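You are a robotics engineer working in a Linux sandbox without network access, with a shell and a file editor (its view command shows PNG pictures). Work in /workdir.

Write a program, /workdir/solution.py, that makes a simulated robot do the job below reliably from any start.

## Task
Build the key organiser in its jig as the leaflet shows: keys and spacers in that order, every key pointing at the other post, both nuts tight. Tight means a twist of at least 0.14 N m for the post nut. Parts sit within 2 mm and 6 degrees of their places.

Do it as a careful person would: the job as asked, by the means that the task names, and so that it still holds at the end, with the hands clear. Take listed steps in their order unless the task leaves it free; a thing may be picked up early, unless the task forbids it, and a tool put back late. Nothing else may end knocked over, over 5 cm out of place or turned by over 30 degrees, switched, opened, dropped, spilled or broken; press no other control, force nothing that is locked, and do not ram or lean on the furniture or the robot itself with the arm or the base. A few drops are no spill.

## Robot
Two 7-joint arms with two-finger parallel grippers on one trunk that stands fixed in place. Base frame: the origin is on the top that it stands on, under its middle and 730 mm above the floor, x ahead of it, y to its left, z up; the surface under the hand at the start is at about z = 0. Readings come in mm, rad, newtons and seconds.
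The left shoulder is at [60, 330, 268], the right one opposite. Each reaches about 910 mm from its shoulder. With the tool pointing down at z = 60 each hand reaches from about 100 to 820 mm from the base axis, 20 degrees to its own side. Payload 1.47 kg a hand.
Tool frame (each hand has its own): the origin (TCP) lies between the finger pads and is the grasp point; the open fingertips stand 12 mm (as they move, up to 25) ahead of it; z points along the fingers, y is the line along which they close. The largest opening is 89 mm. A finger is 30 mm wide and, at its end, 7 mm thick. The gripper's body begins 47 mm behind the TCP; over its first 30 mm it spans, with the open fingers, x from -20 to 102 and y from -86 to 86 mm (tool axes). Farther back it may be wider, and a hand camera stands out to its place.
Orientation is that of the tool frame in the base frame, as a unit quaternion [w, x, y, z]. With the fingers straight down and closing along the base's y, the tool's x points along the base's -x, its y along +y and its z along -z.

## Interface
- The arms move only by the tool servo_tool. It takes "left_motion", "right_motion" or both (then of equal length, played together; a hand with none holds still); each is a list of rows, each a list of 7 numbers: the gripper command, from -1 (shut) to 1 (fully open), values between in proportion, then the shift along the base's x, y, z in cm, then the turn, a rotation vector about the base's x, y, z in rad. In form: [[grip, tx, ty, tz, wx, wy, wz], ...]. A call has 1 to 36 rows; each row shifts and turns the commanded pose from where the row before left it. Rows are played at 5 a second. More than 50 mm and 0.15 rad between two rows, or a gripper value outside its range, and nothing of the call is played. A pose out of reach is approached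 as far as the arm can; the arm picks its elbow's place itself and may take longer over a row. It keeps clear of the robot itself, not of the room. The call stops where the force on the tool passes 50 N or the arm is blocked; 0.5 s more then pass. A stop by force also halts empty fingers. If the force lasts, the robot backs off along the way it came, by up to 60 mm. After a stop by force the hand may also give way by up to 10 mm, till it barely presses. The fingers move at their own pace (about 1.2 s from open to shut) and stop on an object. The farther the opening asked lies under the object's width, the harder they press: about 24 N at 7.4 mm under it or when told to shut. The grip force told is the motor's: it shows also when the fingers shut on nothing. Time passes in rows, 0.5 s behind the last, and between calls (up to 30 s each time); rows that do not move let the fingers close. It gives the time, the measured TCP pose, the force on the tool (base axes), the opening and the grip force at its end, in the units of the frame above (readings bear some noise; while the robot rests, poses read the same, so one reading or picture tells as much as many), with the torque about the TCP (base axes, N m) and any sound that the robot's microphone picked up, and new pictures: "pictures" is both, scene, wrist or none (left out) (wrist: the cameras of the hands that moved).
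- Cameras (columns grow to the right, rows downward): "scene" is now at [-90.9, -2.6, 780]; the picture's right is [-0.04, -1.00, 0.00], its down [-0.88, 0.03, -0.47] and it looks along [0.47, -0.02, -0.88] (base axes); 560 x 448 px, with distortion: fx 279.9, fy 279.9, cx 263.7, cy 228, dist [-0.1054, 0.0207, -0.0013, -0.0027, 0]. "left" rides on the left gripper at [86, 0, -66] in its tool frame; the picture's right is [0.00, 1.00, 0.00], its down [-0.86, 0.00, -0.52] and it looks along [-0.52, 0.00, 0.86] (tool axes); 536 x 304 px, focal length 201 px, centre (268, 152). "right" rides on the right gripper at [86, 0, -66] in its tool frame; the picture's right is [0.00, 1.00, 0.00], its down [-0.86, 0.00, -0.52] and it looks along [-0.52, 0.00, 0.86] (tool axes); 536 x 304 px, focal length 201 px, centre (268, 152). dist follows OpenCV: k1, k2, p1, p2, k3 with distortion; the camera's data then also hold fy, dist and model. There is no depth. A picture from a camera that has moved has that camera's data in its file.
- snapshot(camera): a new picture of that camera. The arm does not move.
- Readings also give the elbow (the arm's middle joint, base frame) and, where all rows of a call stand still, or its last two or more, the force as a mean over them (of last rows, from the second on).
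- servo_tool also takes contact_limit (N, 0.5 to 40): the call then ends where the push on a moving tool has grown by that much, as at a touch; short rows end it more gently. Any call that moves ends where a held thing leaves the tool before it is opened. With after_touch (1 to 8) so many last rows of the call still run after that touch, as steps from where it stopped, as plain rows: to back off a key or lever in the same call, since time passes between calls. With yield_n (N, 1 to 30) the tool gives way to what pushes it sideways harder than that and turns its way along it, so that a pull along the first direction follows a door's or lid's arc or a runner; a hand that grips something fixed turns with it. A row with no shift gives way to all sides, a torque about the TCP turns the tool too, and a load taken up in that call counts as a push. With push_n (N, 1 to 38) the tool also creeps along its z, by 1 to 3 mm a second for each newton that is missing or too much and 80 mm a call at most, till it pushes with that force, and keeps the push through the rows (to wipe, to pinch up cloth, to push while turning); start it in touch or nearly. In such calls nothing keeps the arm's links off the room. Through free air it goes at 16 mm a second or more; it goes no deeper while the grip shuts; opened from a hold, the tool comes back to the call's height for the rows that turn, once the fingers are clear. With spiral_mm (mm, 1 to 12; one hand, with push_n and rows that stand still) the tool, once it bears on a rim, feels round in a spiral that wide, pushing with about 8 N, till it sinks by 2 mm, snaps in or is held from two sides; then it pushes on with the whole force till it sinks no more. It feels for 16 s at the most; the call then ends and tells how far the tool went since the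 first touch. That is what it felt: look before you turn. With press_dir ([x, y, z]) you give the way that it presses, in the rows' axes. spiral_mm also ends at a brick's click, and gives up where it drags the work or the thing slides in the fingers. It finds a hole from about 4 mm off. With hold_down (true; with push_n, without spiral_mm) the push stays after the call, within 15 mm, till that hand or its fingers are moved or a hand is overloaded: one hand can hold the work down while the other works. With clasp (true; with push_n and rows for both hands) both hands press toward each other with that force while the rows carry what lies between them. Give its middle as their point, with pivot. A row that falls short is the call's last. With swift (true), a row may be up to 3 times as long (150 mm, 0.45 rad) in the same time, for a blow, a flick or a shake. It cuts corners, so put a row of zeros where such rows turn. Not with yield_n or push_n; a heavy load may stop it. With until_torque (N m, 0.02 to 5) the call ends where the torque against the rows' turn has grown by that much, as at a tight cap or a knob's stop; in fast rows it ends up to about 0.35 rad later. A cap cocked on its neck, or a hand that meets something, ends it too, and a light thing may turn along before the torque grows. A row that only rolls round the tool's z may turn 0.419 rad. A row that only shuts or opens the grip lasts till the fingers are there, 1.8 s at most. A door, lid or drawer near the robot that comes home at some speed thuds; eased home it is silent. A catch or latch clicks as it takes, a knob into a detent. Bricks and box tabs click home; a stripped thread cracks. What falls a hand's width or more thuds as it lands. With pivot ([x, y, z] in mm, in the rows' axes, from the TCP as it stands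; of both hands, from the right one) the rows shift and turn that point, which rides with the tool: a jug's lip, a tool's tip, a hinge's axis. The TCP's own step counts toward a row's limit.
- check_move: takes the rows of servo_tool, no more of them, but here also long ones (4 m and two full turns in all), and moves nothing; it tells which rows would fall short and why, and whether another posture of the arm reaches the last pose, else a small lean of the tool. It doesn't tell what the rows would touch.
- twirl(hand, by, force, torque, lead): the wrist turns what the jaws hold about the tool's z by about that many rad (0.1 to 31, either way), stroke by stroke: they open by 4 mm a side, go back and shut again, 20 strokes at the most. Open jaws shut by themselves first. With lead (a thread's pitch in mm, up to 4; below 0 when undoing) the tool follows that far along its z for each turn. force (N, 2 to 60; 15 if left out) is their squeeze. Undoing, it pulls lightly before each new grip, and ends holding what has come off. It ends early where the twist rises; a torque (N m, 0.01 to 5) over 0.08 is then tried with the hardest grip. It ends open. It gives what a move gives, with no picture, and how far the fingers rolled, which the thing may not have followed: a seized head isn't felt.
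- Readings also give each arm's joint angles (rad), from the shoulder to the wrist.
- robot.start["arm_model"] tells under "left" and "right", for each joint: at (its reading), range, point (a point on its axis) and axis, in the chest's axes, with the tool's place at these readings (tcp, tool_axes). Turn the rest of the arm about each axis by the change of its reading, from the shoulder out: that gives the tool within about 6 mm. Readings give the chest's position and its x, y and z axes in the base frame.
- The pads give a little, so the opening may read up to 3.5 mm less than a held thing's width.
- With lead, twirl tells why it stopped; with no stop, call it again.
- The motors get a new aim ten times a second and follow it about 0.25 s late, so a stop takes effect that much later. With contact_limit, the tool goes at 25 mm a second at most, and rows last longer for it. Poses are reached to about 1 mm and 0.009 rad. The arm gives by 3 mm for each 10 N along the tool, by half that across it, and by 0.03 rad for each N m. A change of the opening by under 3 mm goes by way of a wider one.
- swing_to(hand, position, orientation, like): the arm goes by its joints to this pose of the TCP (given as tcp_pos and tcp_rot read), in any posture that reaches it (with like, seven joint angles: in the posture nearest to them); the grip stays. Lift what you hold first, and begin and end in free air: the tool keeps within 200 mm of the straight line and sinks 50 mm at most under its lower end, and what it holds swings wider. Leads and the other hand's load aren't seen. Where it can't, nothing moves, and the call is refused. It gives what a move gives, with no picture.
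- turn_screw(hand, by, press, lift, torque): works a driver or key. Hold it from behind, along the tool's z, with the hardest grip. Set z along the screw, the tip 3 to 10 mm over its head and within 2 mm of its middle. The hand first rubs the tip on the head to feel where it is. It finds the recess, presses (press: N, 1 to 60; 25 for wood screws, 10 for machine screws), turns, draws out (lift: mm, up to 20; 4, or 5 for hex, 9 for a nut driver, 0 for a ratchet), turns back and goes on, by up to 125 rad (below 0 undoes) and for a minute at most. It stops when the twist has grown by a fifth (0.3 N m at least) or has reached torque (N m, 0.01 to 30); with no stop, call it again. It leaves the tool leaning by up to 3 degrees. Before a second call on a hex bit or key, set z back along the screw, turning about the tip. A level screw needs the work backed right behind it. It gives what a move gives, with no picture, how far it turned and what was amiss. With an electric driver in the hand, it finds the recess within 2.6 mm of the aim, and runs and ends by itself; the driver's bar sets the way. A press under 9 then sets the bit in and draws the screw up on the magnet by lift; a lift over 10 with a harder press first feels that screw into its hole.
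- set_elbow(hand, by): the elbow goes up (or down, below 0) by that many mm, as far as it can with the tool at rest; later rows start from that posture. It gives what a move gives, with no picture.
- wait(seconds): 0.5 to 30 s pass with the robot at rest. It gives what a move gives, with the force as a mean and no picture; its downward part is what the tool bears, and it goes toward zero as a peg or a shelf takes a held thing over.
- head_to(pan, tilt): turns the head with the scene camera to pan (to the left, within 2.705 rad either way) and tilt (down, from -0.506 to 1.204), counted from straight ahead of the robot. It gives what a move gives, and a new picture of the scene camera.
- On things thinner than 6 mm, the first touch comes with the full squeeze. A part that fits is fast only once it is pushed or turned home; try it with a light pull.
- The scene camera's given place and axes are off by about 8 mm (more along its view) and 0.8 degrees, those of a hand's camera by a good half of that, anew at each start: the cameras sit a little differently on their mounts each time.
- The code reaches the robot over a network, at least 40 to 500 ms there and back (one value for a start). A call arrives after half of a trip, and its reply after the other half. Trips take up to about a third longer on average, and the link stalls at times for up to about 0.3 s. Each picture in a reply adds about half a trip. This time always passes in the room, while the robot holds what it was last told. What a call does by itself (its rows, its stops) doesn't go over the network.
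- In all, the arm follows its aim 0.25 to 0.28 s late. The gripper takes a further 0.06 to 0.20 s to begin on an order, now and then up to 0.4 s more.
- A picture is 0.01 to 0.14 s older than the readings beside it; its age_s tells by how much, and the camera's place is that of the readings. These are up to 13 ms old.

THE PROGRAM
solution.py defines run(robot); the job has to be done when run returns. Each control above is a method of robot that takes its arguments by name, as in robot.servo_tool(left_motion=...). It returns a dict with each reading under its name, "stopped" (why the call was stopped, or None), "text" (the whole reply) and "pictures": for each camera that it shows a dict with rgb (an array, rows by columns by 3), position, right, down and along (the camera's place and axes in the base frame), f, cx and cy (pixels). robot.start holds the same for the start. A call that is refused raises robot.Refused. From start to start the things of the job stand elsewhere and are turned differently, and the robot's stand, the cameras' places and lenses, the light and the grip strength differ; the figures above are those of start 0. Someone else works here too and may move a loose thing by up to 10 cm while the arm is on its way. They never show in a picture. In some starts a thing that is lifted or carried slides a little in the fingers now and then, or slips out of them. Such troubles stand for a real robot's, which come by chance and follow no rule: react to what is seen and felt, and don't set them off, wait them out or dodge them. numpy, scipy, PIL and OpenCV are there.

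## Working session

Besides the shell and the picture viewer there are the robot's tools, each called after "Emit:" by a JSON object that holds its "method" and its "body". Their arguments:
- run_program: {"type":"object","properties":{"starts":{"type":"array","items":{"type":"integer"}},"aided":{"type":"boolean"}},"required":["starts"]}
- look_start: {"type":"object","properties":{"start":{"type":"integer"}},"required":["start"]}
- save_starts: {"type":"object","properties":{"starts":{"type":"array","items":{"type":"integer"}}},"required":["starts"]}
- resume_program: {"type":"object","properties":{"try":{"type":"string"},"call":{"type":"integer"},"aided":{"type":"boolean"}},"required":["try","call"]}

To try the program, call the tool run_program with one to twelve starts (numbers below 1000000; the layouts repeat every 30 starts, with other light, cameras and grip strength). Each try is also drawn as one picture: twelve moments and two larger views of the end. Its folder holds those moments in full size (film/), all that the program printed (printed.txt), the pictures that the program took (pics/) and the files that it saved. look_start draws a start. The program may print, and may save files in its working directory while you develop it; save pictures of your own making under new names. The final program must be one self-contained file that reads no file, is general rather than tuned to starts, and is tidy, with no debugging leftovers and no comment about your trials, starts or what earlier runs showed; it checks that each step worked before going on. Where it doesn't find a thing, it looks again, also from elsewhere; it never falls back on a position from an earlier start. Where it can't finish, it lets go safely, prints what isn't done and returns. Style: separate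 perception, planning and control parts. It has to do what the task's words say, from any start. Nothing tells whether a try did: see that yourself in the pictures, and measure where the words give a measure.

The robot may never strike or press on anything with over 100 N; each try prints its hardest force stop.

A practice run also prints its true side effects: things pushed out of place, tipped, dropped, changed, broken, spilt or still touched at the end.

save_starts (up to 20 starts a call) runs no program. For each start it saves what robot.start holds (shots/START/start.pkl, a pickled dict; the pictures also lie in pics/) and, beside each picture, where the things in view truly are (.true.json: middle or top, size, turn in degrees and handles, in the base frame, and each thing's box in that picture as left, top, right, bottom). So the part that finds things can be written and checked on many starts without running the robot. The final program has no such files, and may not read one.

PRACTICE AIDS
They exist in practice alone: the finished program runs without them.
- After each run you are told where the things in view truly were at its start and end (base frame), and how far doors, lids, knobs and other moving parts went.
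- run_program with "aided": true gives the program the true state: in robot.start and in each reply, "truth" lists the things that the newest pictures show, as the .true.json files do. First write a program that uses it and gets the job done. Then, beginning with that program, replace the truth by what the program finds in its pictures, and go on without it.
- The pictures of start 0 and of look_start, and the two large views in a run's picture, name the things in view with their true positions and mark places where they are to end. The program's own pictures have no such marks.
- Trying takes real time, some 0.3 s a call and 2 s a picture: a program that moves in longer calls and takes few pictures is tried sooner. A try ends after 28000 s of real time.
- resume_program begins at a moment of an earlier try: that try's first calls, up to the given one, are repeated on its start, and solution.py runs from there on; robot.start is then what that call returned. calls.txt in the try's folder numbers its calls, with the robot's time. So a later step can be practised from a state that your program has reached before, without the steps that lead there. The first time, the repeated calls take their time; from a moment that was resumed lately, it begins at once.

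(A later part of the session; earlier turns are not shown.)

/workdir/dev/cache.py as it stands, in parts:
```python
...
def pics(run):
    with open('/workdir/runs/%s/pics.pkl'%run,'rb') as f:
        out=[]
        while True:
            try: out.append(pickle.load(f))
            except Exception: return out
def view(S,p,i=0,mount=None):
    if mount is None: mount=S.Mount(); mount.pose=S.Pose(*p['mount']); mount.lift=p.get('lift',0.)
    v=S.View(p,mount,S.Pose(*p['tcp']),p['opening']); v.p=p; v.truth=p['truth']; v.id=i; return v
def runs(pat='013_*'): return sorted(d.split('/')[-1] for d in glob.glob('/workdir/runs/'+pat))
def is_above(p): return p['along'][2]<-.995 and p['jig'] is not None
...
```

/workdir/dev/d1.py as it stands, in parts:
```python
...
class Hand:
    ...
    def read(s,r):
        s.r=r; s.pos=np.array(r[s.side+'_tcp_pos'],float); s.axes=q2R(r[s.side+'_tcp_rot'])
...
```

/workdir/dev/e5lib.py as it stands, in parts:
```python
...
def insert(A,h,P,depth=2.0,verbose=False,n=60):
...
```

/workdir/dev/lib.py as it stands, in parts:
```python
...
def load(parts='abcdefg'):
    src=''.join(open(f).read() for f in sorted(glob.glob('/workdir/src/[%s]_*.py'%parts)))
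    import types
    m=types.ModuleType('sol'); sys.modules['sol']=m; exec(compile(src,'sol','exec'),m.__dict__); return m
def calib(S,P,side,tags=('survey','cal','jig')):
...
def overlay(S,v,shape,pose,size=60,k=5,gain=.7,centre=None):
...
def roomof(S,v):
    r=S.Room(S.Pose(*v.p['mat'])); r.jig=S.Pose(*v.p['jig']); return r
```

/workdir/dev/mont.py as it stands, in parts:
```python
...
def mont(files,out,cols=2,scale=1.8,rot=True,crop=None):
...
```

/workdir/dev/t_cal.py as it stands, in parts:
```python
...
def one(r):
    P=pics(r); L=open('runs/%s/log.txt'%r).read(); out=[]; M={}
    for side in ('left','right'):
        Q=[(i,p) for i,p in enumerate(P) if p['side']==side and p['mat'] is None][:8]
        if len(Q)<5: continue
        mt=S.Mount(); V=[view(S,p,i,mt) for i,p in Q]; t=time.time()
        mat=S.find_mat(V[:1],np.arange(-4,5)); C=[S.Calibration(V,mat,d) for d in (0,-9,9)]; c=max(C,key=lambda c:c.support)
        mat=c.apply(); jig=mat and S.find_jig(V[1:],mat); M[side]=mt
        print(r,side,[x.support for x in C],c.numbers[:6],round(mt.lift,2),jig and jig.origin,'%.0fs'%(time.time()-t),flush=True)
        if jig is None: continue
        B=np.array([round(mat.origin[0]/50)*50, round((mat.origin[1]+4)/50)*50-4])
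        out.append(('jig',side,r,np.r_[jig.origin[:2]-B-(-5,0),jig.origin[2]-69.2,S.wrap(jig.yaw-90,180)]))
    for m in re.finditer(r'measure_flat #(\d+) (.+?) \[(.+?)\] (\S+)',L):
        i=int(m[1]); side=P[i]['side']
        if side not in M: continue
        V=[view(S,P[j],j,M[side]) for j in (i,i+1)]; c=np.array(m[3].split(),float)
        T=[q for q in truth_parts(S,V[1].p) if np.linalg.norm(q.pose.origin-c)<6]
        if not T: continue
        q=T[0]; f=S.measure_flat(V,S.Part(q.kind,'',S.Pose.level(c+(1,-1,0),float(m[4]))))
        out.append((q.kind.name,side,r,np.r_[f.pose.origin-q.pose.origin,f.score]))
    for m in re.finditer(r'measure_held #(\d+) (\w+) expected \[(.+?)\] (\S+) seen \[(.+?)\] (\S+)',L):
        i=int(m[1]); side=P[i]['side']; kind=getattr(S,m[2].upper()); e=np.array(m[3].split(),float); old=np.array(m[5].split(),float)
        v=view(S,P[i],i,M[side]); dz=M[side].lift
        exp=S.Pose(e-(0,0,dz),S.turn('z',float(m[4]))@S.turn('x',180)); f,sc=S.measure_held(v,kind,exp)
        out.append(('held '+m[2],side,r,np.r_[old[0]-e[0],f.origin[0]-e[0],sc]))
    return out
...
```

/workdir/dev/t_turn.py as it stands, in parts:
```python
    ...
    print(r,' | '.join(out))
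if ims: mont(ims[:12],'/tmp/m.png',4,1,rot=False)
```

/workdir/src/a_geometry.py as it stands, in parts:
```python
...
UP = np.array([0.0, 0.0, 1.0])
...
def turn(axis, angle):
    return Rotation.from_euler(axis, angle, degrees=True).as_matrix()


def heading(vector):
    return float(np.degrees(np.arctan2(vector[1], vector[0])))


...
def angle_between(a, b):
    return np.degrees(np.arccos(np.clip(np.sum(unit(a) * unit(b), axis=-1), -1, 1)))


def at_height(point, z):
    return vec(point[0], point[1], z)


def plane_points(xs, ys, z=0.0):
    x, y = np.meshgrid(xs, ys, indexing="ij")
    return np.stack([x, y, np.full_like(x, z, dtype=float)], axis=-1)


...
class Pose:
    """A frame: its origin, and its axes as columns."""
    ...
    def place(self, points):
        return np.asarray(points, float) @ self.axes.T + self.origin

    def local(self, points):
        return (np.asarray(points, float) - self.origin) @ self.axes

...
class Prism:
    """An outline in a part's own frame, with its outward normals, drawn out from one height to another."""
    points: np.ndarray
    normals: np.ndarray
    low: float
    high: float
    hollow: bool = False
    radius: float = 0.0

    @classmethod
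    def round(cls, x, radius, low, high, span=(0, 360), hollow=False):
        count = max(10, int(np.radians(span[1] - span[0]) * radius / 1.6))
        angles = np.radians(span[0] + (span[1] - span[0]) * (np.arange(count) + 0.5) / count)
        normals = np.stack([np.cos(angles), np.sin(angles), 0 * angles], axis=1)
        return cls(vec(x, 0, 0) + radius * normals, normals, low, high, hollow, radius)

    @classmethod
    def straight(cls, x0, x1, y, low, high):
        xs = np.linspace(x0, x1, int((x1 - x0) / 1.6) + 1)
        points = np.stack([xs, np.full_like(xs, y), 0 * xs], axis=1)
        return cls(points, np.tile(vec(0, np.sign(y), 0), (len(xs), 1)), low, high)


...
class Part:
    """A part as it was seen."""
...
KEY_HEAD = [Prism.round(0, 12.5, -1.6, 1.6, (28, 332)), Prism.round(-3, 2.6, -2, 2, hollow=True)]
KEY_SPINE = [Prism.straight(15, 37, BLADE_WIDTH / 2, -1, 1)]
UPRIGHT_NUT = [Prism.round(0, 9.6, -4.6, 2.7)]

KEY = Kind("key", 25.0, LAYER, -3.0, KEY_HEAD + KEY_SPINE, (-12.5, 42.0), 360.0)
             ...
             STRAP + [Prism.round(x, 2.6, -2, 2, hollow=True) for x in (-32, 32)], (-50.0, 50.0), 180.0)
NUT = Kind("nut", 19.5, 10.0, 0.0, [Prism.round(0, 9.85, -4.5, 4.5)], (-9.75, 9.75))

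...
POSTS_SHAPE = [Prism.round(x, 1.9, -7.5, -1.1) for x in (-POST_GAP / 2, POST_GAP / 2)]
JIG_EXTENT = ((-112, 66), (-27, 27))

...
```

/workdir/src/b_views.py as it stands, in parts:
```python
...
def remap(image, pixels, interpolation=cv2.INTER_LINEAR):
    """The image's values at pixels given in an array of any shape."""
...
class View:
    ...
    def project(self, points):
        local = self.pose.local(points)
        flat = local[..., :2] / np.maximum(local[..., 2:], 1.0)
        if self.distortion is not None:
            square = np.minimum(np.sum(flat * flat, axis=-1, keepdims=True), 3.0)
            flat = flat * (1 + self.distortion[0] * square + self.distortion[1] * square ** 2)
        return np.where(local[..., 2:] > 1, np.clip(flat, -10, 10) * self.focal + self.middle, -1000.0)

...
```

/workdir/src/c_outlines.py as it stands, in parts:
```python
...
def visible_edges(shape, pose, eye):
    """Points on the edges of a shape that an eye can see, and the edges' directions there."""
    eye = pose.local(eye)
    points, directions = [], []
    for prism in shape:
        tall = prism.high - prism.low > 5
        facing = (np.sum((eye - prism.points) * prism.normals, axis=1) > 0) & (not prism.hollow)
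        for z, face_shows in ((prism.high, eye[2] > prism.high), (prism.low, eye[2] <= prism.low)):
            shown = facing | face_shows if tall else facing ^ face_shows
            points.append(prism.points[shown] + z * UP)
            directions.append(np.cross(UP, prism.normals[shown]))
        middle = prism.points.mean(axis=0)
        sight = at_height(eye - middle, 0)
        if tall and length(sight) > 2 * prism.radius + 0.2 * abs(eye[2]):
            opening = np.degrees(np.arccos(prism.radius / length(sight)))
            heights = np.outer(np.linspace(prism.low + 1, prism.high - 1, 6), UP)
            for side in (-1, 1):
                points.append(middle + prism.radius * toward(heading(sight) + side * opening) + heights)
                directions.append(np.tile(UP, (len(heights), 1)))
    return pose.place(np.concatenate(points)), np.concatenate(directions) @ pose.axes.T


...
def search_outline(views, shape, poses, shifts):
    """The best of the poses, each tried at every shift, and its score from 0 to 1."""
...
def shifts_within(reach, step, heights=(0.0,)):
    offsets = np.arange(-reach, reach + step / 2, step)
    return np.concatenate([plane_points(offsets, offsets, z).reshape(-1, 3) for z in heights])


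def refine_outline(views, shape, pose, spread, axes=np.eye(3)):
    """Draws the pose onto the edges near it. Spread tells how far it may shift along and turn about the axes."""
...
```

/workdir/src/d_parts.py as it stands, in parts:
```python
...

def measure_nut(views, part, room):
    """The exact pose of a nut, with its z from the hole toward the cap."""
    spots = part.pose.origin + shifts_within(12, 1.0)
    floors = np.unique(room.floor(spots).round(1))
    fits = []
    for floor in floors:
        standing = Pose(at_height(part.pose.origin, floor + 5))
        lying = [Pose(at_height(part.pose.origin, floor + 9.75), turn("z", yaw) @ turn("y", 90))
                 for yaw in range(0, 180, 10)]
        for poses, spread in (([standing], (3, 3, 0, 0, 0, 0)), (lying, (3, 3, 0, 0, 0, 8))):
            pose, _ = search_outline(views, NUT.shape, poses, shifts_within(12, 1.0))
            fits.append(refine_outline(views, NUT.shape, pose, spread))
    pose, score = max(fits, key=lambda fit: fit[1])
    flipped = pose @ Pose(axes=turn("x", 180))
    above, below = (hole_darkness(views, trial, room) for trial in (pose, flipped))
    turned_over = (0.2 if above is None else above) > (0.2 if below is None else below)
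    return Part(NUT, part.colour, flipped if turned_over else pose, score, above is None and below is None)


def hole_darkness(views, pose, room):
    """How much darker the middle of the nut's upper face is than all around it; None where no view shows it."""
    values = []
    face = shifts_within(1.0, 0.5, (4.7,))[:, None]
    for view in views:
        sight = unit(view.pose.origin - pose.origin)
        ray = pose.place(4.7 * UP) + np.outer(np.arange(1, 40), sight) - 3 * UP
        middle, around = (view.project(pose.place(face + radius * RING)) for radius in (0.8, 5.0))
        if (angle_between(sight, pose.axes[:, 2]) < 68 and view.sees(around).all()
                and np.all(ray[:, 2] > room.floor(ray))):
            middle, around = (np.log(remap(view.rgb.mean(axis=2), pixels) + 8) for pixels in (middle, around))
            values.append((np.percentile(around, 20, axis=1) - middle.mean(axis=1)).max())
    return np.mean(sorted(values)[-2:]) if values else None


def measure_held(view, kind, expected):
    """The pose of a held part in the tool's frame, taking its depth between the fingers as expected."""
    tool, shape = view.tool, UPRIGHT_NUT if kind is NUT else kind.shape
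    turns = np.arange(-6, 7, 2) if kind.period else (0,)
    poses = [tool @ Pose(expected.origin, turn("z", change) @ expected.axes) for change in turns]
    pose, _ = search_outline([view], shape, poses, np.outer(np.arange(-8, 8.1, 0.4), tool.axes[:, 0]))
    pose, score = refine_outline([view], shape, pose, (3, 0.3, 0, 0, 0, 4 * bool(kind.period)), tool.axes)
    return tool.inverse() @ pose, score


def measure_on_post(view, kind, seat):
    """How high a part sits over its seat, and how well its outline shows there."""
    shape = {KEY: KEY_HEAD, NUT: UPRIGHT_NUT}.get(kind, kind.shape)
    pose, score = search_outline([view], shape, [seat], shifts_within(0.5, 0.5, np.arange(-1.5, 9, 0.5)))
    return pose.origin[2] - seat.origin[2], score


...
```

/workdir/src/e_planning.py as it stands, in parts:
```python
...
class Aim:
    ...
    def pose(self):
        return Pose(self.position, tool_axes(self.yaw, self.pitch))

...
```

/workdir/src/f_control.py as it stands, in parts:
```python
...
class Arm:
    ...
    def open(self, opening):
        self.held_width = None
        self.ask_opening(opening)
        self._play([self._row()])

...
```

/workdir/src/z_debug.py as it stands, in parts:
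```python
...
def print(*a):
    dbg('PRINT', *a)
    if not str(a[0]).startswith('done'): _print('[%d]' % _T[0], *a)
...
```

Emit:
{"method": "resume_program", "body": {"try": "014_start74", "call": 991, "aided": true}}

```text
start 74: the program ran to its end; ended at 1687 s after 161 calls; force stops 0; side effects: none; picture: runs/015_start74/film.png
truly, at the start (base frame, mm): house key middle [360.0, 278.0, 25.0], turned -90.0 degrees; key spacer middle [360.0, -194.0, 25.0], turned -90.0 degrees; house key middle [240.0, 178.0, 25.0], turned -90.0 degrees; key spacer middle [360.0, -249.0, 25.0], turned -90.0 degrees; house key middle [360.0, 178.0, 25.0], turned -90.0 degrees; key spacer middle [360.0, -304.0, 25.0], turned -90.0 degrees; house key middle [240.0, 278.0, 25.0], turned -90.0 degrees; key spacer middle [300.0, -221.0, 25.0], turned -90.0 degrees; house key middle [300.0, 228.0, 25.0], turned -90.0 degrees; key spacer middle [300.0, -276.0, 25.0], turned -90.0 degrees; organiser cover middle [205.0, -4.0, 25.0], turned -90.0 degrees; post nut middle [114.0, -168.0, 10.0], turned 89.0 degrees; post nut middle [248.0, -293.0, 20.0], turned 178.0 degrees; key organiser leaflet middle [569.0, 72.0, 133.0], turned -91.0 degrees; organiser back middle [295.0, -21.0, 52.0], turned -90.0 degrees; key organiser work board middle [300.0, -4.0, 19.0], turned -90.0 degrees
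truly, at the end (base frame, mm): house key middle [296.0, 11.0, 41.0], turned -90.0 degrees; key spacer middle [295.0, -35.0, 41.0], turned -90.0 degrees; house key middle [295.0, -18.0, 45.0], turned 89.0 degrees; key spacer middle [294.0, -36.0, 57.0], turned -90.0 degrees; house key middle [296.0, 10.0, 49.0], turned -90.0 degrees; key spacer middle [295.0, -35.0, 49.0], turned -92.0 degrees; house key middle [295.0, -17.0, 53.0], turned 89.0 degrees; key spacer middle [296.0, 28.0, 45.0], turned -92.0 degrees; house key middle [296.0, 10.0, 57.0], turned -89.0 degrees; key spacer middle [296.0, 29.0, 53.0], turned -89.0 degrees; organiser cover middle [296.0, -4.0, 61.0], turned -91.0 degrees; post nut middle [295.0, 28.0, 68.0], turned -1.0 degrees; post nut middle [295.0, -36.0, 68.0], turned 119.0 degrees; organiser back middle [295.0, -21.0, 51.0], turned -91.0 degrees; key organiser work board middle [300.0, -4.0, 19.0], turned -90.0 degrees; key organiser leaflet middle [569.0, 72.0, 133.0], turned -91.0 degrees
second nut [(1.0, 68.0), (134.0, 68.0)] 28.1
tighten 0.08 rolled -1.4 stopped in row 3 (right hand): the torque grew by the amount [0.0, -0.01, -0.01] [(1.0, 68.0), (133.0, 68.0)]
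tighten 0.11 rolled -0.6 stopped in row 3 (right hand): the torque grew by the amount [0.03, 0.0, -0.02] [(1.0, 68.0), (133.0, 68.0)]
tighten 0.14 rolled -10.3  [0.01, 0.01, 0.07] [(0.0, 68.0), (133.0, 68.0)]
tighten 0.17 rolled -6.9 stopped in row 9 (right hand): the torque grew by the amount [0.01, 0.01, -0.03] [(0.0, 68.0), (133.0, 68.0)]
tighten 0.2 rolled -1.2 stopped in row 3 (right hand): the torque grew by the amount [-0.03, -0.02, 0.02] [(0.0, 68.0), (133.0, 68.0)]
tighten 0.24 rolled -1.1 stopped in row 4 (right hand): the torque grew by the amount [-0.02, 0.01, -0.08] [(0.0, 68.0), (133.0, 68.0)]
first nut [(0.0, 68.0), (133.0, 68.0)]
twirl 0.14 ('the twist at the wrist rose to the torque asked for', 0.035, 2, []) [294.2 -36.4  90.9] [(0.0, 68.0), (134.0, 68.0)]
twirl 0.17 ('the twist at the wrist rose to the torque asked for', 0.035, 2, []) [294.2 -36.3  90.2] [(0.0, 68.0), (134.0, 68.0)]
twirl 0.2 ('the twist at the wrist rose to the torque asked for', 0.559, 2, []) [294.2 -34.4  90.8] [(0.0, 68.0), (130.0, 68.0)]
1]
right_force: [1.0, 0.2, 0.2]
right_mean force: [0.12, -0.15, -0.02]
right_ft_torque: [0.01, 0.0, 0.0]
right_grip_width: 29.5
right_finger_force: 0.0
right_joint angles: [2.377, -0.632, -1.478, 2.501, -0.843, 0.909, 0.031]
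right_elbow: [217.0, -410.2, 504.0]
chest position: [-0.1, 0.1, 268.1]
chest axes: [[1.0, 0.0, 0.0], [0.0, 1.0, 0.0], [0.0, 0.0, 1.0]]
head pan, tilt: [0.028, 1.117]
stops so far: 1
fingers rolled: 0.559
strokes: 2
stopped: the twist at the wrist rose to the torque asked for
twirl 0.23 ('the twist at the wrist rose to the torque asked for', 0.035, 2, []) [294.7 -35.6  90.2] [(0.0, 68.0), (125.0, 68.0)]
twirl 0.26 ('the twist at the wrist rose to the torque asked for', 0.035, 2, []) [294.7 -35.3  90.7] [(0.0, 68.0), (124.0, 68.0)]
twirl 0.3 ('', 3.002, 3, []) [293.9 -34.9  90.8] [(0.0, 68.0), (122.0, 68.0)]
twirl 0.35 ('', 3.002, 2, []) [294.8 -36.   90.8] [(-1.0, 68.0), (121.0, 68.0)]
twirl 0.4 ('', 3.002, 2, []) [294.4 -35.2  90.1] [(-1.0, 68.0), (120.0, 68.0)]
twirl 0.5 ('', 3.002, 2, []) [295.  -35.5  90.6] [(-1.0, 68.0), (119.0, 68.0)]
```

```bash
cd /workdir; cat dev/mont.py; cat > /tmp/a.py <<'E'
import sys; sys.path.insert(0,'dev')
from cache import *; from mont import mont; import cv2
S=load(); ims=[]
for s,i,c in ((85,45,(346,-174,17)),(66,56,(310,92,20)),(71,42,(314,-75,24)),(48,33,(283,-40,48)),(48,62,(337,-86,17)),(50,76,(287,-58,17)),(63,52,(270,135,17)),(89,73,(242,-52,17))):
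    v=view(S,pics('014_start%d'%s)[i],i); im=overlay(S,v,None,S.Pose(c),190,1.7,.8)
    cv2.putText(im,'%d#%d'%(s,i),(2,12),0,.45,(0,255,255),1); ims.append(im)
mont(ims,'/tmp/m.png',4,1,rot=False)
ims=[]; P=pics('014_start74')
for i in list(range(86,95))+[111,112,113]:
    v=view(S,P[i],i); t=[t for t in v.truth if t['name']=='post nut' and t['centre'][2]<15]
    c=t[0]['centre'] if t else (113,-167,10); im=overlay(S,v,None,S.Pose(c),50,4.3,.8)
    cv2.putText(im,'#%d %s %s'%(i,t and t[0]['yaw'],np.round(v.pose.origin-c).astype(int)),(2,12),0,.42,(0,255,255),1); ims.append(im)
mont(ims,'/tmp/m2.png',6,1,rot=False)
E
OMP_NUM_THREADS=1 python /tmp/a.py
```

```text
import sys,cv2,numpy as np
def mont(files,out,cols=2,scale=1.8,rot=True,crop=None):
    ims=[]
    for f in files:
        im=cv2.imread(f) if isinstance(f,str) else f
        if crop: im=im[crop[1]:crop[3],crop[0]:crop[2]]
        if rot: im=im[::-1,::-1]
        im=cv2.resize(im,None,fx=scale,fy=scale,interpolation=cv2.INTER_CUBIC)
        if isinstance(f,str): cv2.putText(im,f.split('/')[-1][:-4],(3,14),0,0.5,(0,255,255),1)
        ims.append(im)
    H=max(i.shape[0] for i in ims); W=max(i.shape[1] for i in ims)
    ims=[cv2.copyMakeBorder(i,0,H-i.shape[0],0,W-i.shape[1],0) for i in ims]
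    while len(ims)%cols: ims.append(np.zeros_like(ims[0]))
    cv2.imwrite(out,np.vstack([np.hstack(ims[i:i+cols]) for i in range(0,len(ims),cols)]))
if __name__=='__main__':
    mont(sys.argv[4:],sys.argv[1],int(sys.argv[2]),float(sys.argv[3]))
```

View /tmp/m.png

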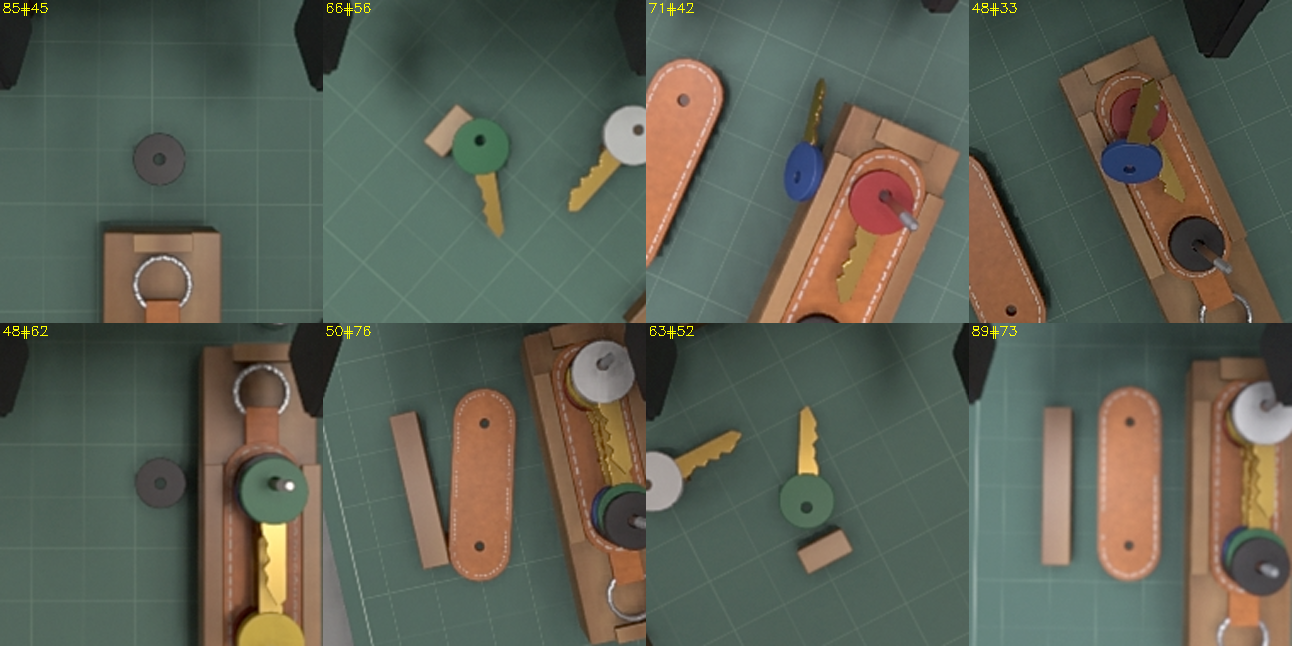

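View /tmp/m2.png

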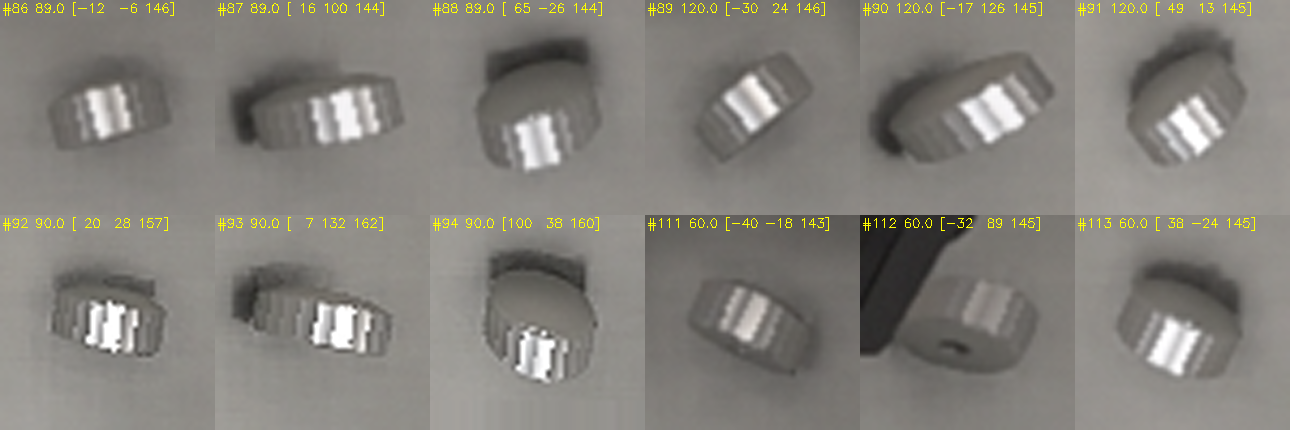

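```bash
cd /workdir; cat > dev/t_nut.py <<'E'
import sys,re,os; sys.path.insert(0,'dev')
from cache import *; from multiprocessing import Pool
import cv2; cv2.setNumThreads(1)
S=load()
def cases():
    f='/tmp/nutcases.pkl'
    if os.path.exists(f) and 'new' not in sys.argv: return pickle.load(open(f,'rb'))
    out=[]
    for r in runs('01[1-9]_*')+runs('02*'):
        if not os.path.exists('runs/%s/log.txt'%r): continue
        M=list(re.finditer(r'measure_nut #(\d+)\+(\d+) \[(.+?)\]',open('runs/%s/log.txt'%r).read()))
        if not M: continue
        P=pics(r)
        for m in M:
            i,n=int(m[1]),int(m[2]); c=np.array(m[3].split(),float); Q=P[i:i+n]
            T=[t for p in Q for t in p['truth'] if t['name']=='post nut' and np.linalg.norm((np.array(t['centre'])-c)[:2])<15]
            if T and 'jig' in Q[0]: out.append((r,i,Q,T[0]))
    pickle.dump(out,open(f,'wb')); return out
def one(c):
    r,i,Q,t=c; V=[view(S,p) for p in Q]; room=roomof(S,V[0]); c=np.array(t['centre'],float)
    p=S.measure_nut(V,S.Part(S.NUT,'',S.Pose(c+(3,-2,2))),room); z=p.pose.axes[:,2]
    tilt=S.angle_between(z,S.UP); err=p.pose.origin-c
    bad=abs(tilt-t['tilt'])>20 or np.linalg.norm(err[:2])>2
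    return '%s %s#%d+%d tilt %d yaw %d z %d | tilt %d head %.0f err %s score %.2f %s %s'%('BAD' if bad else '   ',r[1:].replace('_start',':'),i,len(Q),t['tilt'],t['yaw'],c[2],tilt,S.heading(z),err.round(1),p.score,'doubt'*p.doubtful,np.round(getattr(S,'LAST',[]),2))
if __name__=='__main__':
    C=cases(); C.sort(key=lambda c:c[3]['tilt'])
    print('\n'.join(Pool(2).map(one,C,1)))
E
python - <<'E'
p='/workdir/dev/lib.py'; s=open(p).read()
s=s.replace("    import types\n","    src=src.replace('    pose, score = max(fits,','    globals()[\"LAST\"]=[f[1] for f in fits]\\n    pose, score = max(fits,')\n    import types\n")
open(p,'w').write(s)
E
OMP_NUM_THREADS=1 python dev/t_nut.py new
```

```text
    12:2#28+3 tilt 0 yaw -165 z 5 | tilt 0 head 0 err [ 0.  -0.2  0.9] score 0.32  [0.32 0.2 ]
    12:2#31+3 tilt 0 yaw -165 z 5 | tilt 0 head 0 err [ 0.1 -0.2  0.9] score 0.34  [0.34 0.2 ]
    12:2#52+4 tilt 0 yaw 68 z 20 | tilt 0 head 0 err [-0.8 -0.5  0.9] score 0.54  [0.54 0.25]
    12:25#31+3 tilt 0 yaw -66 z 20 | tilt 0 head 0 err [-0.2 -0.3  0.7] score 0.52  [0.52 0.21]
    12:25#42+4 tilt 0 yaw -75 z 20 | tilt 0 head 0 err [-0.1 -0.7  0.7] score 0.53  [0.53 0.26]
    12:26#29+3 tilt 0 yaw -11 z 20 | tilt 0 head 0 err [ 0.8 -0.6  0.7] score 0.57  [0.57 0.19]
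    12:26#33+3 tilt 0 yaw 12 z 20 | tilt 0 head 0 err [ 0.8 -0.5  0.7] score 0.49  [0.49 0.18]
    12:26#36+4 tilt 0 yaw 86 z 20 | tilt 0 head 0 err [ 0.4 -0.2  0.7] score 0.54  [0.54 0.23]
    13:42#93+3 tilt 0 yaw -83 z 20 | tilt 0 head 0 err [0.1 0.6 0.7] score 0.56  [0.56 0.19]
    13:42#96+4 tilt 0 yaw 58 z 20 | tilt 0 head 0 err [0.1 0.5 0.7] score 0.55  [0.55 0.25]
    13:42#102+3 tilt 0 yaw 161 z 20 | tilt 0 head 0 err [0.3 0.6 0.7] score 0.37  [0.28 0.17 0.37 0.17]
    13:42#105+4 tilt 0 yaw -58 z 20 | tilt 0 head 0 err [0.3 0.1 0.7] score 0.54  [0.54 0.27]
    13:43#121+4 tilt 0 yaw -103 z 20 | tilt 0 head 0 err [ 0.  -0.1  0.7] score 0.51  [0.51 0.27]
    13:43#136+4 tilt 0 yaw 109 z 20 | tilt 0 head 0 err [-0.3  0.3  0.7] score 0.54  [0.54 0.25]
    14:74#75+3 tilt 0 yaw 178 z 20 | tilt 0 head 0 err [0.3 0.1 0. ] score 0.55  [0.55 0.23]
    14:74#80+4 tilt 0 yaw 175 z 20 | tilt 0 head 0 err [0.7 0.4 0. ] score 0.54  [0.54 0.25]
    14:74#115+3 tilt 0 yaw 26 z 20 | tilt 0 head 0 err [0.4 0.3 0. ] score 0.55  [0.55 0.22]
    12:2#35+3 tilt 90 yaw 90 z 10 | tilt 89 head 2 err [0.6 0.2 0.7] score 0.24 doubt [0.11 0.24 0.07 0.17]
    12:2#38+3 tilt 90 yaw 90 z 10 | tilt 89 head 2 err [0.6 0.2 0.7] score 0.25 doubt [0.11 0.25 0.09 0.2 ]
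BAD 12:2#41+4 tilt 90 yaw 90 z 10 | tilt 89 head 9 err [ 1.7 -4.4 -0.8] score 0.24 doubt [0.11 0.24 0.1  0.2 ]
    12:2#45+3 tilt 90 yaw 90 z 10 | tilt 89 head 2 err [0.4 0.1 0.7] score 0.25 doubt [0.1  0.25 0.09 0.16]
    12:2#48+4 tilt 90 yaw -116 z 25 | tilt 90 head -32 err [-1.5  0.1  0.6] score 0.33  [0.24 0.33]
BAD 12:25#38+4 tilt 90 yaw 72 z 25 | tilt 90 head -18 err [-2.2  0.8  0.4] score 0.31  [0.23 0.31]
    13:43#128+3 tilt 90 yaw 89 z 10 | tilt 90 head 178 err [-0.1  0.4  0.4] score 0.33  [0.22 0.33 0.13 0.19]
    13:43#131+4 tilt 90 yaw -113 z 25 | tilt 90 head -24 err [-1.7  1.1  0.4] score 0.33  [0.25 0.33]
BAD 14:74#86+3 tilt 90 yaw 89 z 10 | tilt 89 head -2 err [-2.  -0.3 -0.2] score 0.31  [0.29 0.31]
BAD 14:74#89+3 tilt 90 yaw 120 z 10 | tilt 0 head 0 err [ 0.5 -1.1 -5. ] score 0.30  [0.3  0.29]
BAD 14:74#92+3 tilt 90 yaw 90 z 10 | tilt 0 head 0 err [-0.1 -0.5 -5. ] score 0.32  [0.32 0.29]
    14:74#111+3 tilt 90 yaw 60 z 10 | tilt 89 head 150 err [-0.7  0.1 -0.2] score 0.31 doubt [0.3  0.31]
    12:25#35+3 tilt 180 yaw 67 z 5 | tilt 180 head -90 err [-0.4 -0.2  0.7] score 0.64  [0.64 0.17]
```

```bash
cd /workdir; cat > /tmp/a.py <<'E'
import sys; sys.path.insert(0,'dev')
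from cache import *; from mont import mont; import cv2
S=load(); P=pics('014_start89'); ims=[]
def rect(v,pose,xr,yr,k=3):
    pts=pose.place(S.plane_points(np.arange(*xr,1/k),np.arange(*yr,1/k),0)); im=S.remap(v.rgb,v.project(pts),cv2.INTER_CUBIC).clip(0,255).astype(np.uint8)[...,::-1].transpose(1,0,2).copy()
    for x in range(-150,150,10):
        if xr[0]<x<xr[1]: cv2.line(im,(int((x-xr[0])*k),0),(int((x-xr[0])*k),8 if x%50 else 20),(0,255,255))
        if yr[0]<x<yr[1]: cv2.line(im,(0,int((x-yr[0])*k)),(8 if x%50 else 20,int((x-yr[0])*k)),(0,255,255))
    return im
V=[view(S,p,i) for i,p in enumerate(P) if is_above(p)]
jig=S.Pose(*P[-1]['jig'])
for loc in ((-90,0,0),(50,0,0)):
    v=min(V,key=lambda v:np.linalg.norm((v.pose.origin-jig.place(loc))[:2])); print(v.id,jig.local(v.pose.origin))
    ims.append(rect(v,S.Pose(S.at_height(jig.origin,36),jig.axes),(-125,85),(-45,45)))
v=V[-1]; 
for c in ((205,-54),(360,243),(360,-244)):
    v=min(V[-45:],key=lambda v:np.linalg.norm(v.pose.origin[:2]-c)); print(v.id,v.pose.origin)
    ims.append(rect(v,S.Pose((*c,23),jig.axes),(-105,105),(-45,45)))
mont(ims,'/tmp/m.png',2,1,rot=False)
E
OMP_NUM_THREADS=1 python /tmp/a.py
```

```text
118 [-98.76  34.61 179.32]
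42 [ 29.     2.53 144.77]
120 [189.   -50.16 249.93]
131 [350.01 184.87 250.67]
142 [ 352.03 -314.13  251.72]
```

View /tmp/m.png

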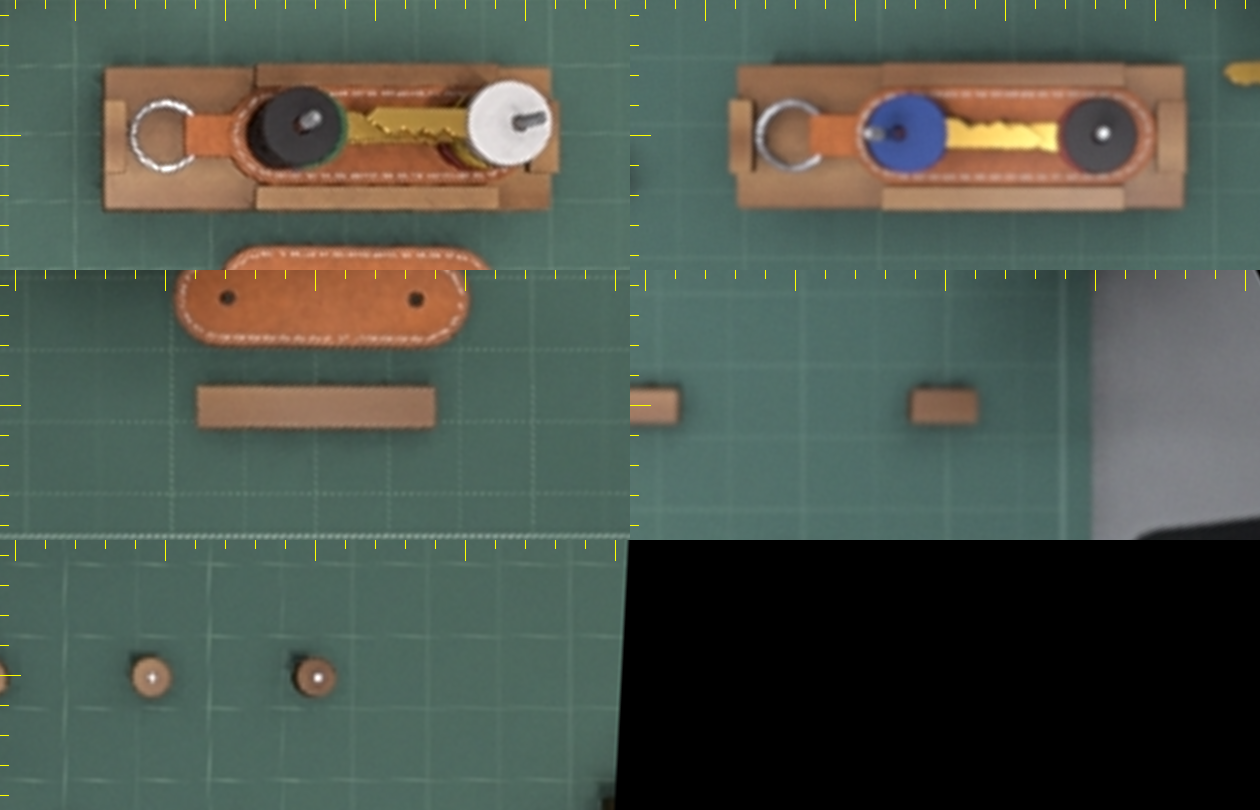

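```bash
cd /workdir; python - <<'E'
p='src/a_geometry.py'; s=open(p).read()
s=s.replace('''    hollow: bool = False
    radius: float = 0.0
''','''    hollow: bool = False
    radius: float = 0.0
    grooved: bool = False
''')
s=s.replace('''UPRIGHT_NUT = [Prism.round(0, 9.6, -4.6, 2.7)]
''','''NUT_RIM = [Prism.round(0, 9.65, -3.7, 3.7)]
NUT_RIM_OFFSET = 1.0
''')
s=s.replace('''[Prism.round(0, 9.85, -4.5, 4.5)], (-9.75, 9.75))''','''[Prism.round(0, 9.6, -4.6, 2.7)], (-9.75, 9.75))''')
s=s.replace("JIG_EXTENT = ((-112, 66), (-27, 27))","JIG_EXTENT = ((-91, 61), (-25, 25))\nRING_PLACE = -70.0")
open(p,'w').write(s)
p='src/c_outlines.py'; s=open(p).read()
s=s.replace('''        middle = prism.points.mean(axis=0)
''','''        if prism.grooved:
            front = prism.points[angle_between(eye - prism.points, prism.normals) < 55]
            points += [front + z * UP for z in np.linspace(prism.low + 2, prism.high - 2, 2)]
            directions.append(np.tile(UP, (2 * len(front), 1)))
        middle = prism.points.mean(axis=0)
''')
open(p,'w').write(s)
p='src/d_parts.py'; s=open(p).read()
a=s.index('def measure_nut('); b=s.index('def hole_darkness(')
s=s[:a]+'''def measure_nut(views, part, room):
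    """The exact pose of a nut, with its z from the hole toward the cap. It is fitted by its knurled rim."""
    knurled = [replace(NUT_RIM[0], grooved=True)]
    fits = []
    for floor in np.unique(room.floor(part.pose.origin + shifts_within(12, 1.0)).round(1)):
        standing = [Pose(at_height(part.pose.origin, floor + NUT.height / 2 + way * NUT_RIM_OFFSET)) for way in (-1, 1)]
        lying = [Pose(at_height(part.pose.origin, floor + NUT.width / 2), turn("z", yaw) @ turn("y", 90))
                 for yaw in range(0, 180, 10)]
        for poses, spread in ((standing, (3, 3, 0, 0, 0, 0)), (lying, (3, 3, 0, 0, 0, 5))):
            rim, _ = search_outline(views, knurled, poses, shifts_within(12, 1.0))
            rim, _ = refine_outline(views, NUT_RIM, rim, spread)
            fits.append((rim, search_outline(views, knurled, [rim], np.zeros((1, 3)))[1], floor))
    rim, score, floor = max(fits, key=lambda fit: fit[1])
    flipped = rim @ Pose(axes=turn("x", 180))
    above, below = (hole_darkness(views, trial, room) for trial in (rim, flipped))
    turned_over = (0.2 if above is None else above) > (0.2 if below is None else below)
    pose = (flipped if turned_over else rim) @ Pose(NUT_RIM_OFFSET * UP)
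    if abs(pose.axes[2, 2]) > 0.7:
        pose = Pose(at_height(pose.origin, floor + NUT.height / 2), pose.axes)
    return Part(NUT, part.colour, pose, score, above is None and below is None)


'''+s[b:]
s=s.replace('''    face = shifts_within(1.0, 0.5, (4.7,))[:, None]''','''    height = NUT_RIM[0].high
    face = shifts_within(1.0, 0.5, (height,))[:, None]''')
s=s.replace("ray = pose.place(4.7 * UP) +","ray = pose.place(height * UP) +")
s=s.replace("def hole_darkness(views, pose, room):\n    \"\"\"How much darker the middle of the nut's upper face","def hole_darkness(views, pose, room):\n    \"\"\"How much darker the middle of the rim's upper face")
s=s.replace('''    tool, shape = view.tool, UPRIGHT_NUT if kind is NUT else kind.shape
''','''    tool, shape = view.tool, kind.shape
''')
s=s.replace("shape = {KEY: KEY_HEAD, NUT: UPRIGHT_NUT}.get(kind, kind.shape)","shape = KEY_HEAD if kind is KEY else kind.shape")
open(p,'w').write(s)
p='dev/lib.py'; s=open(p).read()
s=s.replace("'    pose, score = max(fits,'","'    rim, score, floor = max(fits,'").replace("\\n    pose, score = max(fits,","\\n    rim, score, floor = max(fits,")
open(p,'w').write(s)
E
OMP_NUM_THREADS=1 python dev/t_nut.py
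```

```text
    12:2#28+3 tilt 0 yaw -165 z 5 | tilt 0 head 0 err [-0.1 -0.4  0.9] score 0.31  [0.31 0.16]
    12:2#31+3 tilt 0 yaw -165 z 5 | tilt 0 head 0 err [-0.1 -0.3  0.9] score 0.32  [0.32 0.18]
    12:2#52+4 tilt 0 yaw 68 z 20 | tilt 0 head 0 err [-1.  -0.4  0.9] score 0.57  [0.57 0.21]
    12:25#31+3 tilt 0 yaw -66 z 20 | tilt 0 head 0 err [-0.4 -0.1  0.7] score 0.51  [0.51 0.15]
    12:25#42+4 tilt 0 yaw -75 z 20 | tilt 0 head 0 err [-0.1 -0.6  0.7] score 0.54  [0.54 0.2 ]
    12:26#29+3 tilt 0 yaw -11 z 20 | tilt 0 head 0 err [ 0.7 -0.3  0.7] score 0.57  [0.57 0.16]
    12:26#33+3 tilt 0 yaw 12 z 20 | tilt 0 head 0 err [ 0.6 -0.3  0.7] score 0.52  [0.52 0.14]
    12:26#36+4 tilt 0 yaw 86 z 20 | tilt 0 head 0 err [ 0.2 -0.   0.7] score 0.56  [0.56 0.19]
    13:42#93+3 tilt 0 yaw -83 z 20 | tilt 0 head 0 err [-0.1  0.7  0.7] score 0.58  [0.58 0.16]
    13:42#96+4 tilt 0 yaw 58 z 20 | tilt 0 head 0 err [0.  0.5 0.7] score 0.58  [0.58 0.19]
    13:42#102+3 tilt 0 yaw 161 z 20 | tilt 0 head 0 err [0.2 0.  0.7] score 0.41  [0.28 0.17 0.41 0.15]
    13:42#105+4 tilt 0 yaw -58 z 20 | tilt 0 head 0 err [0.2 0.1 0.7] score 0.57  [0.57 0.2 ]
    13:43#121+4 tilt 0 yaw -103 z 20 | tilt 0 head 0 err [-0.1  0.   0.7] score 0.53  [0.53 0.22]
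    13:43#136+4 tilt 0 yaw 109 z 20 | tilt 0 head 0 err [-0.4  0.5  0.7] score 0.55  [0.55 0.22]
    14:74#75+3 tilt 0 yaw 178 z 20 | tilt 0 head 0 err [-0.   0.3  0. ] score 0.56  [0.56 0.16]
    14:74#80+4 tilt 0 yaw 175 z 20 | tilt 0 head 0 err [0.6 0.5 0. ] score 0.57  [0.57 0.21]
    14:74#115+3 tilt 0 yaw 26 z 20 | tilt 0 head 0 err [0.5 0.4 0. ] score 0.54  [0.54 0.16]
    12:2#35+3 tilt 90 yaw 90 z 10 | tilt 89 head 0 err [1.8 0.1 0.7] score 0.28 doubt [0.11 0.28 0.09 0.14]
    12:2#38+3 tilt 90 yaw 90 z 10 | tilt 89 head -0 err [1.8 0.2 0.7] score 0.29 doubt [0.12 0.29 0.1  0.15]
BAD 12:2#41+4 tilt 90 yaw 90 z 10 | tilt 89 head -0 err [ 2.8  0.1 -0.8] score 0.27 doubt [0.11 0.27 0.11 0.18]
    12:2#45+3 tilt 90 yaw 90 z 10 | tilt 89 head 1 err [1.8 0.  0.7] score 0.27 doubt [0.11 0.27 0.09 0.15]
    12:2#48+4 tilt 90 yaw -116 z 25 | tilt 90 head -28 err [-1.1 -0.2  0.6] score 0.35  [0.23 0.35]
    12:25#38+4 tilt 90 yaw 72 z 25 | tilt 90 head -19 err [-0.5  0.3  0.4] score 0.37  [0.23 0.37]
    13:43#128+3 tilt 90 yaw 89 z 10 | tilt 90 head 179 err [-0.4  0.4  0.4] score 0.39  [0.22 0.39 0.14 0.15]
    13:43#131+4 tilt 90 yaw -113 z 25 | tilt 90 head -25 err [-0.1  0.4  0.4] score 0.37  [0.25 0.37]
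    14:74#86+3 tilt 90 yaw 89 z 10 | tilt 89 head -1 err [-0.5 -0.3 -0.2] score 0.35  [0.27 0.35]
    14:74#89+3 tilt 90 yaw 120 z 10 | tilt 89 head 32 err [ 0.3 -0.2 -0.2] score 0.36 doubt [0.29 0.36]
    14:74#92+3 tilt 90 yaw 90 z 10 | tilt 89 head -0 err [ 0.8 -0.6 -0.2] score 0.35  [0.3  0.35]
BAD 14:74#111+3 tilt 90 yaw 60 z 10 | tilt 89 head 150 err [-2.3  0.8 -0.2] score 0.37 doubt [0.31 0.37]
    12:25#35+3 tilt 180 yaw 67 z 5 | tilt 180 head -90 err [-0.4 -0.3  0.7] score 0.64  [0.64 0.14]
```

```bash
cd /workdir; sed -i 's/for z in np.linspace(prism.low + 2, prism.high - 2, 2)\]/for z in np.linspace(prism.low + 1.5, prism.high - 1.5, 4)]/; s/(2 \* len(front), 1)/(4 * len(front), 1)/' src/c_outlines.py; OMP_NUM_THREADS=1 python dev/t_nut.py | cut -c1-140 | sed -n '1,2p;11p;18,40p'; python - <<'E'
import re,glob,collections
import numpy as np
D=collections.defaultdict(list)
for f in glob.glob('/workdir/runs/014_*/log.txt'):
    last=None
    for l in open(f):
        m=re.search(r'measure_on_post #\d+ (\w+) height (\S+) score (\S+) (\w+)',l)
        if m: last=m
        m=re.search(r'done: put the (.+?) on',l)
        if m and last: D[m[1],last[4]].append((float(last[2]),float(last[3]))); last=None
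for k in sorted(D): A=np.array(D[k]); print(k,len(A),A.min(0),A.max(0))
E
grep -h "line_up\|check_key\|measure_key_turn" runs/014_*/log.txt | awk '{print $3,$4,$5}' | grep -v "^#" | sort | uniq -c | sort -rn | head; grep -h -B2 "line_up_keys" runs/014_start{50,89,74}/log.txt | cut -c1-120
```

```text
    12:2#28+3 tilt 0 yaw -165 z 5 | tilt 0 head 0 err [-0.1 -0.4  0.9] score 0.31  [0.31 0.15]
    12:2#31+3 tilt 0 yaw -165 z 5 | tilt 0 head 0 err [-0.1 -0.3  0.9] score 0.32  [0.32 0.18]
    13:42#102+3 tilt 0 yaw 161 z 20 | tilt 0 head 0 err [0.2 0.  0.7] score 0.41  [0.28 0.19 0.41 0.14]
    12:2#35+3 tilt 90 yaw 90 z 10 | tilt 89 head 0 err [1.8 0.1 0.7] score 0.29 doubt [0.11 0.29 0.09 0.12]
    12:2#38+3 tilt 90 yaw 90 z 10 | tilt 89 head -0 err [1.8 0.2 0.7] score 0.31 doubt [0.12 0.31 0.1  0.13]
BAD 12:2#41+4 tilt 90 yaw 90 z 10 | tilt 89 head -0 err [ 2.8  0.1 -0.8] score 0.29 doubt [0.11 0.29 0.11 0.16]
    12:2#45+3 tilt 90 yaw 90 z 10 | tilt 89 head 1 err [1.8 0.  0.7] score 0.29 doubt [0.11 0.29 0.09 0.12]
    12:2#48+4 tilt 90 yaw -116 z 25 | tilt 90 head -28 err [-1.1 -0.2  0.6] score 0.35  [0.23 0.35]
    12:25#38+4 tilt 90 yaw 72 z 25 | tilt 90 head -19 err [-0.5  0.3  0.4] score 0.37  [0.23 0.37]
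    13:43#128+3 tilt 90 yaw 89 z 10 | tilt 90 head 179 err [-0.4  0.4  0.4] score 0.38  [0.22 0.38 0.14 0.14]
    13:43#131+4 tilt 90 yaw -113 z 25 | tilt 90 head -25 err [-0.1  0.4  0.4] score 0.36  [0.25 0.36]
    14:74#86+3 tilt 90 yaw 89 z 10 | tilt 89 head -1 err [-0.5 -0.3 -0.2] score 0.36  [0.27 0.36]
    14:74#89+3 tilt 90 yaw 120 z 10 | tilt 89 head 32 err [ 0.3 -0.2 -0.2] score 0.37 doubt [0.27 0.37]
    14:74#92+3 tilt 90 yaw 90 z 10 | tilt 89 head -0 err [ 0.8 -0.6 -0.2] score 0.35  [0.29 0.35]
BAD 14:74#111+3 tilt 90 yaw 60 z 10 | tilt 89 head 150 err [-2.3  0.8 -0.2] score 0.37 doubt [0.31 0.37]
    12:25#35+3 tilt 180 yaw 67 z 5 | tilt 180 head -90 err [-0.4 -0.3  0.7] score 0.64  [0.64 0.15]
('blue key', 'blue') 7 [-1.   0.6] [0.5  0.63]
('cover', 'leather') 1 [0.   0.55] [0.   0.55]
('green key', 'green') 5 [-1.5   0.46] [0.   0.47]
('nut', 'black') 1 [-0.5   0.52] [-0.5   0.52]
('nut', 'white') 1 [1.   0.49] [1.   0.49]
('red key', 'red') 8 [-1.5   0.37] [0.5  0.43]
('spacer', 'black') 28 [-1.5   0.37] [1.   0.62]
('spacer', 'leather') 1 [0.   0.42] [0.   0.42]
('spacer', 'yellow') 1 [0.   0.59] [0.   0.59]
('white key', 'black') 4 [-0.5   0.44] [1.  0.5]
('white key', 'white') 1 [-1.    0.47] [-1.    0.47]
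('yellow key', 'yellow') 7 [-1.    0.35] [0.   0.41]
      2 measure_key_turn #32 0.5
      2 measure_key_turn #23 1.5
      1 measure_key_turn #84 0.5
      1 measure_key_turn #72 -0.5
      1 measure_key_turn #68 0.5
      1 measure_key_turn #66 0.0
      1 measure_key_turn #65 -0.5
      1 measure_key_turn #64 1.5
      1 measure_key_turn #58 -0.5
      1 measure_key_turn #57 -1.5
[ 735.2] open 8.0 8.3 [344.6 -53.6  64.2] [0.1 0.  0.2] (1s)
[ 736.6] open 19.0 18.7 [344.5 -53.6  64.3] [-0.7 -0.7  0.3] (1s)
[ 737.9] line_up_keys () (16s)
--
[ 664.2] open 8.0 8.3 [295.8 -53.6  65.7] [ 0.1 -0.3  0.6] (2s)
[ 665.3] open 19.0 19.1 [295.9 -53.6  65.6] [-0.1 -0.1  1.5] (1s)
[ 666.4] line_up_keys () (18s)
--
[ 655.6] open 8.0 8.6 [295.9  -4.1  64.3] [-0.4 -0.2  0. ] (1s)
[ 656.9] open 19.0 19.2 [295.9  -4.1  64.4] [ 0.3 -0.1 -0.4] (1s)
[ 658.0] line_up_keys () (15s)
```

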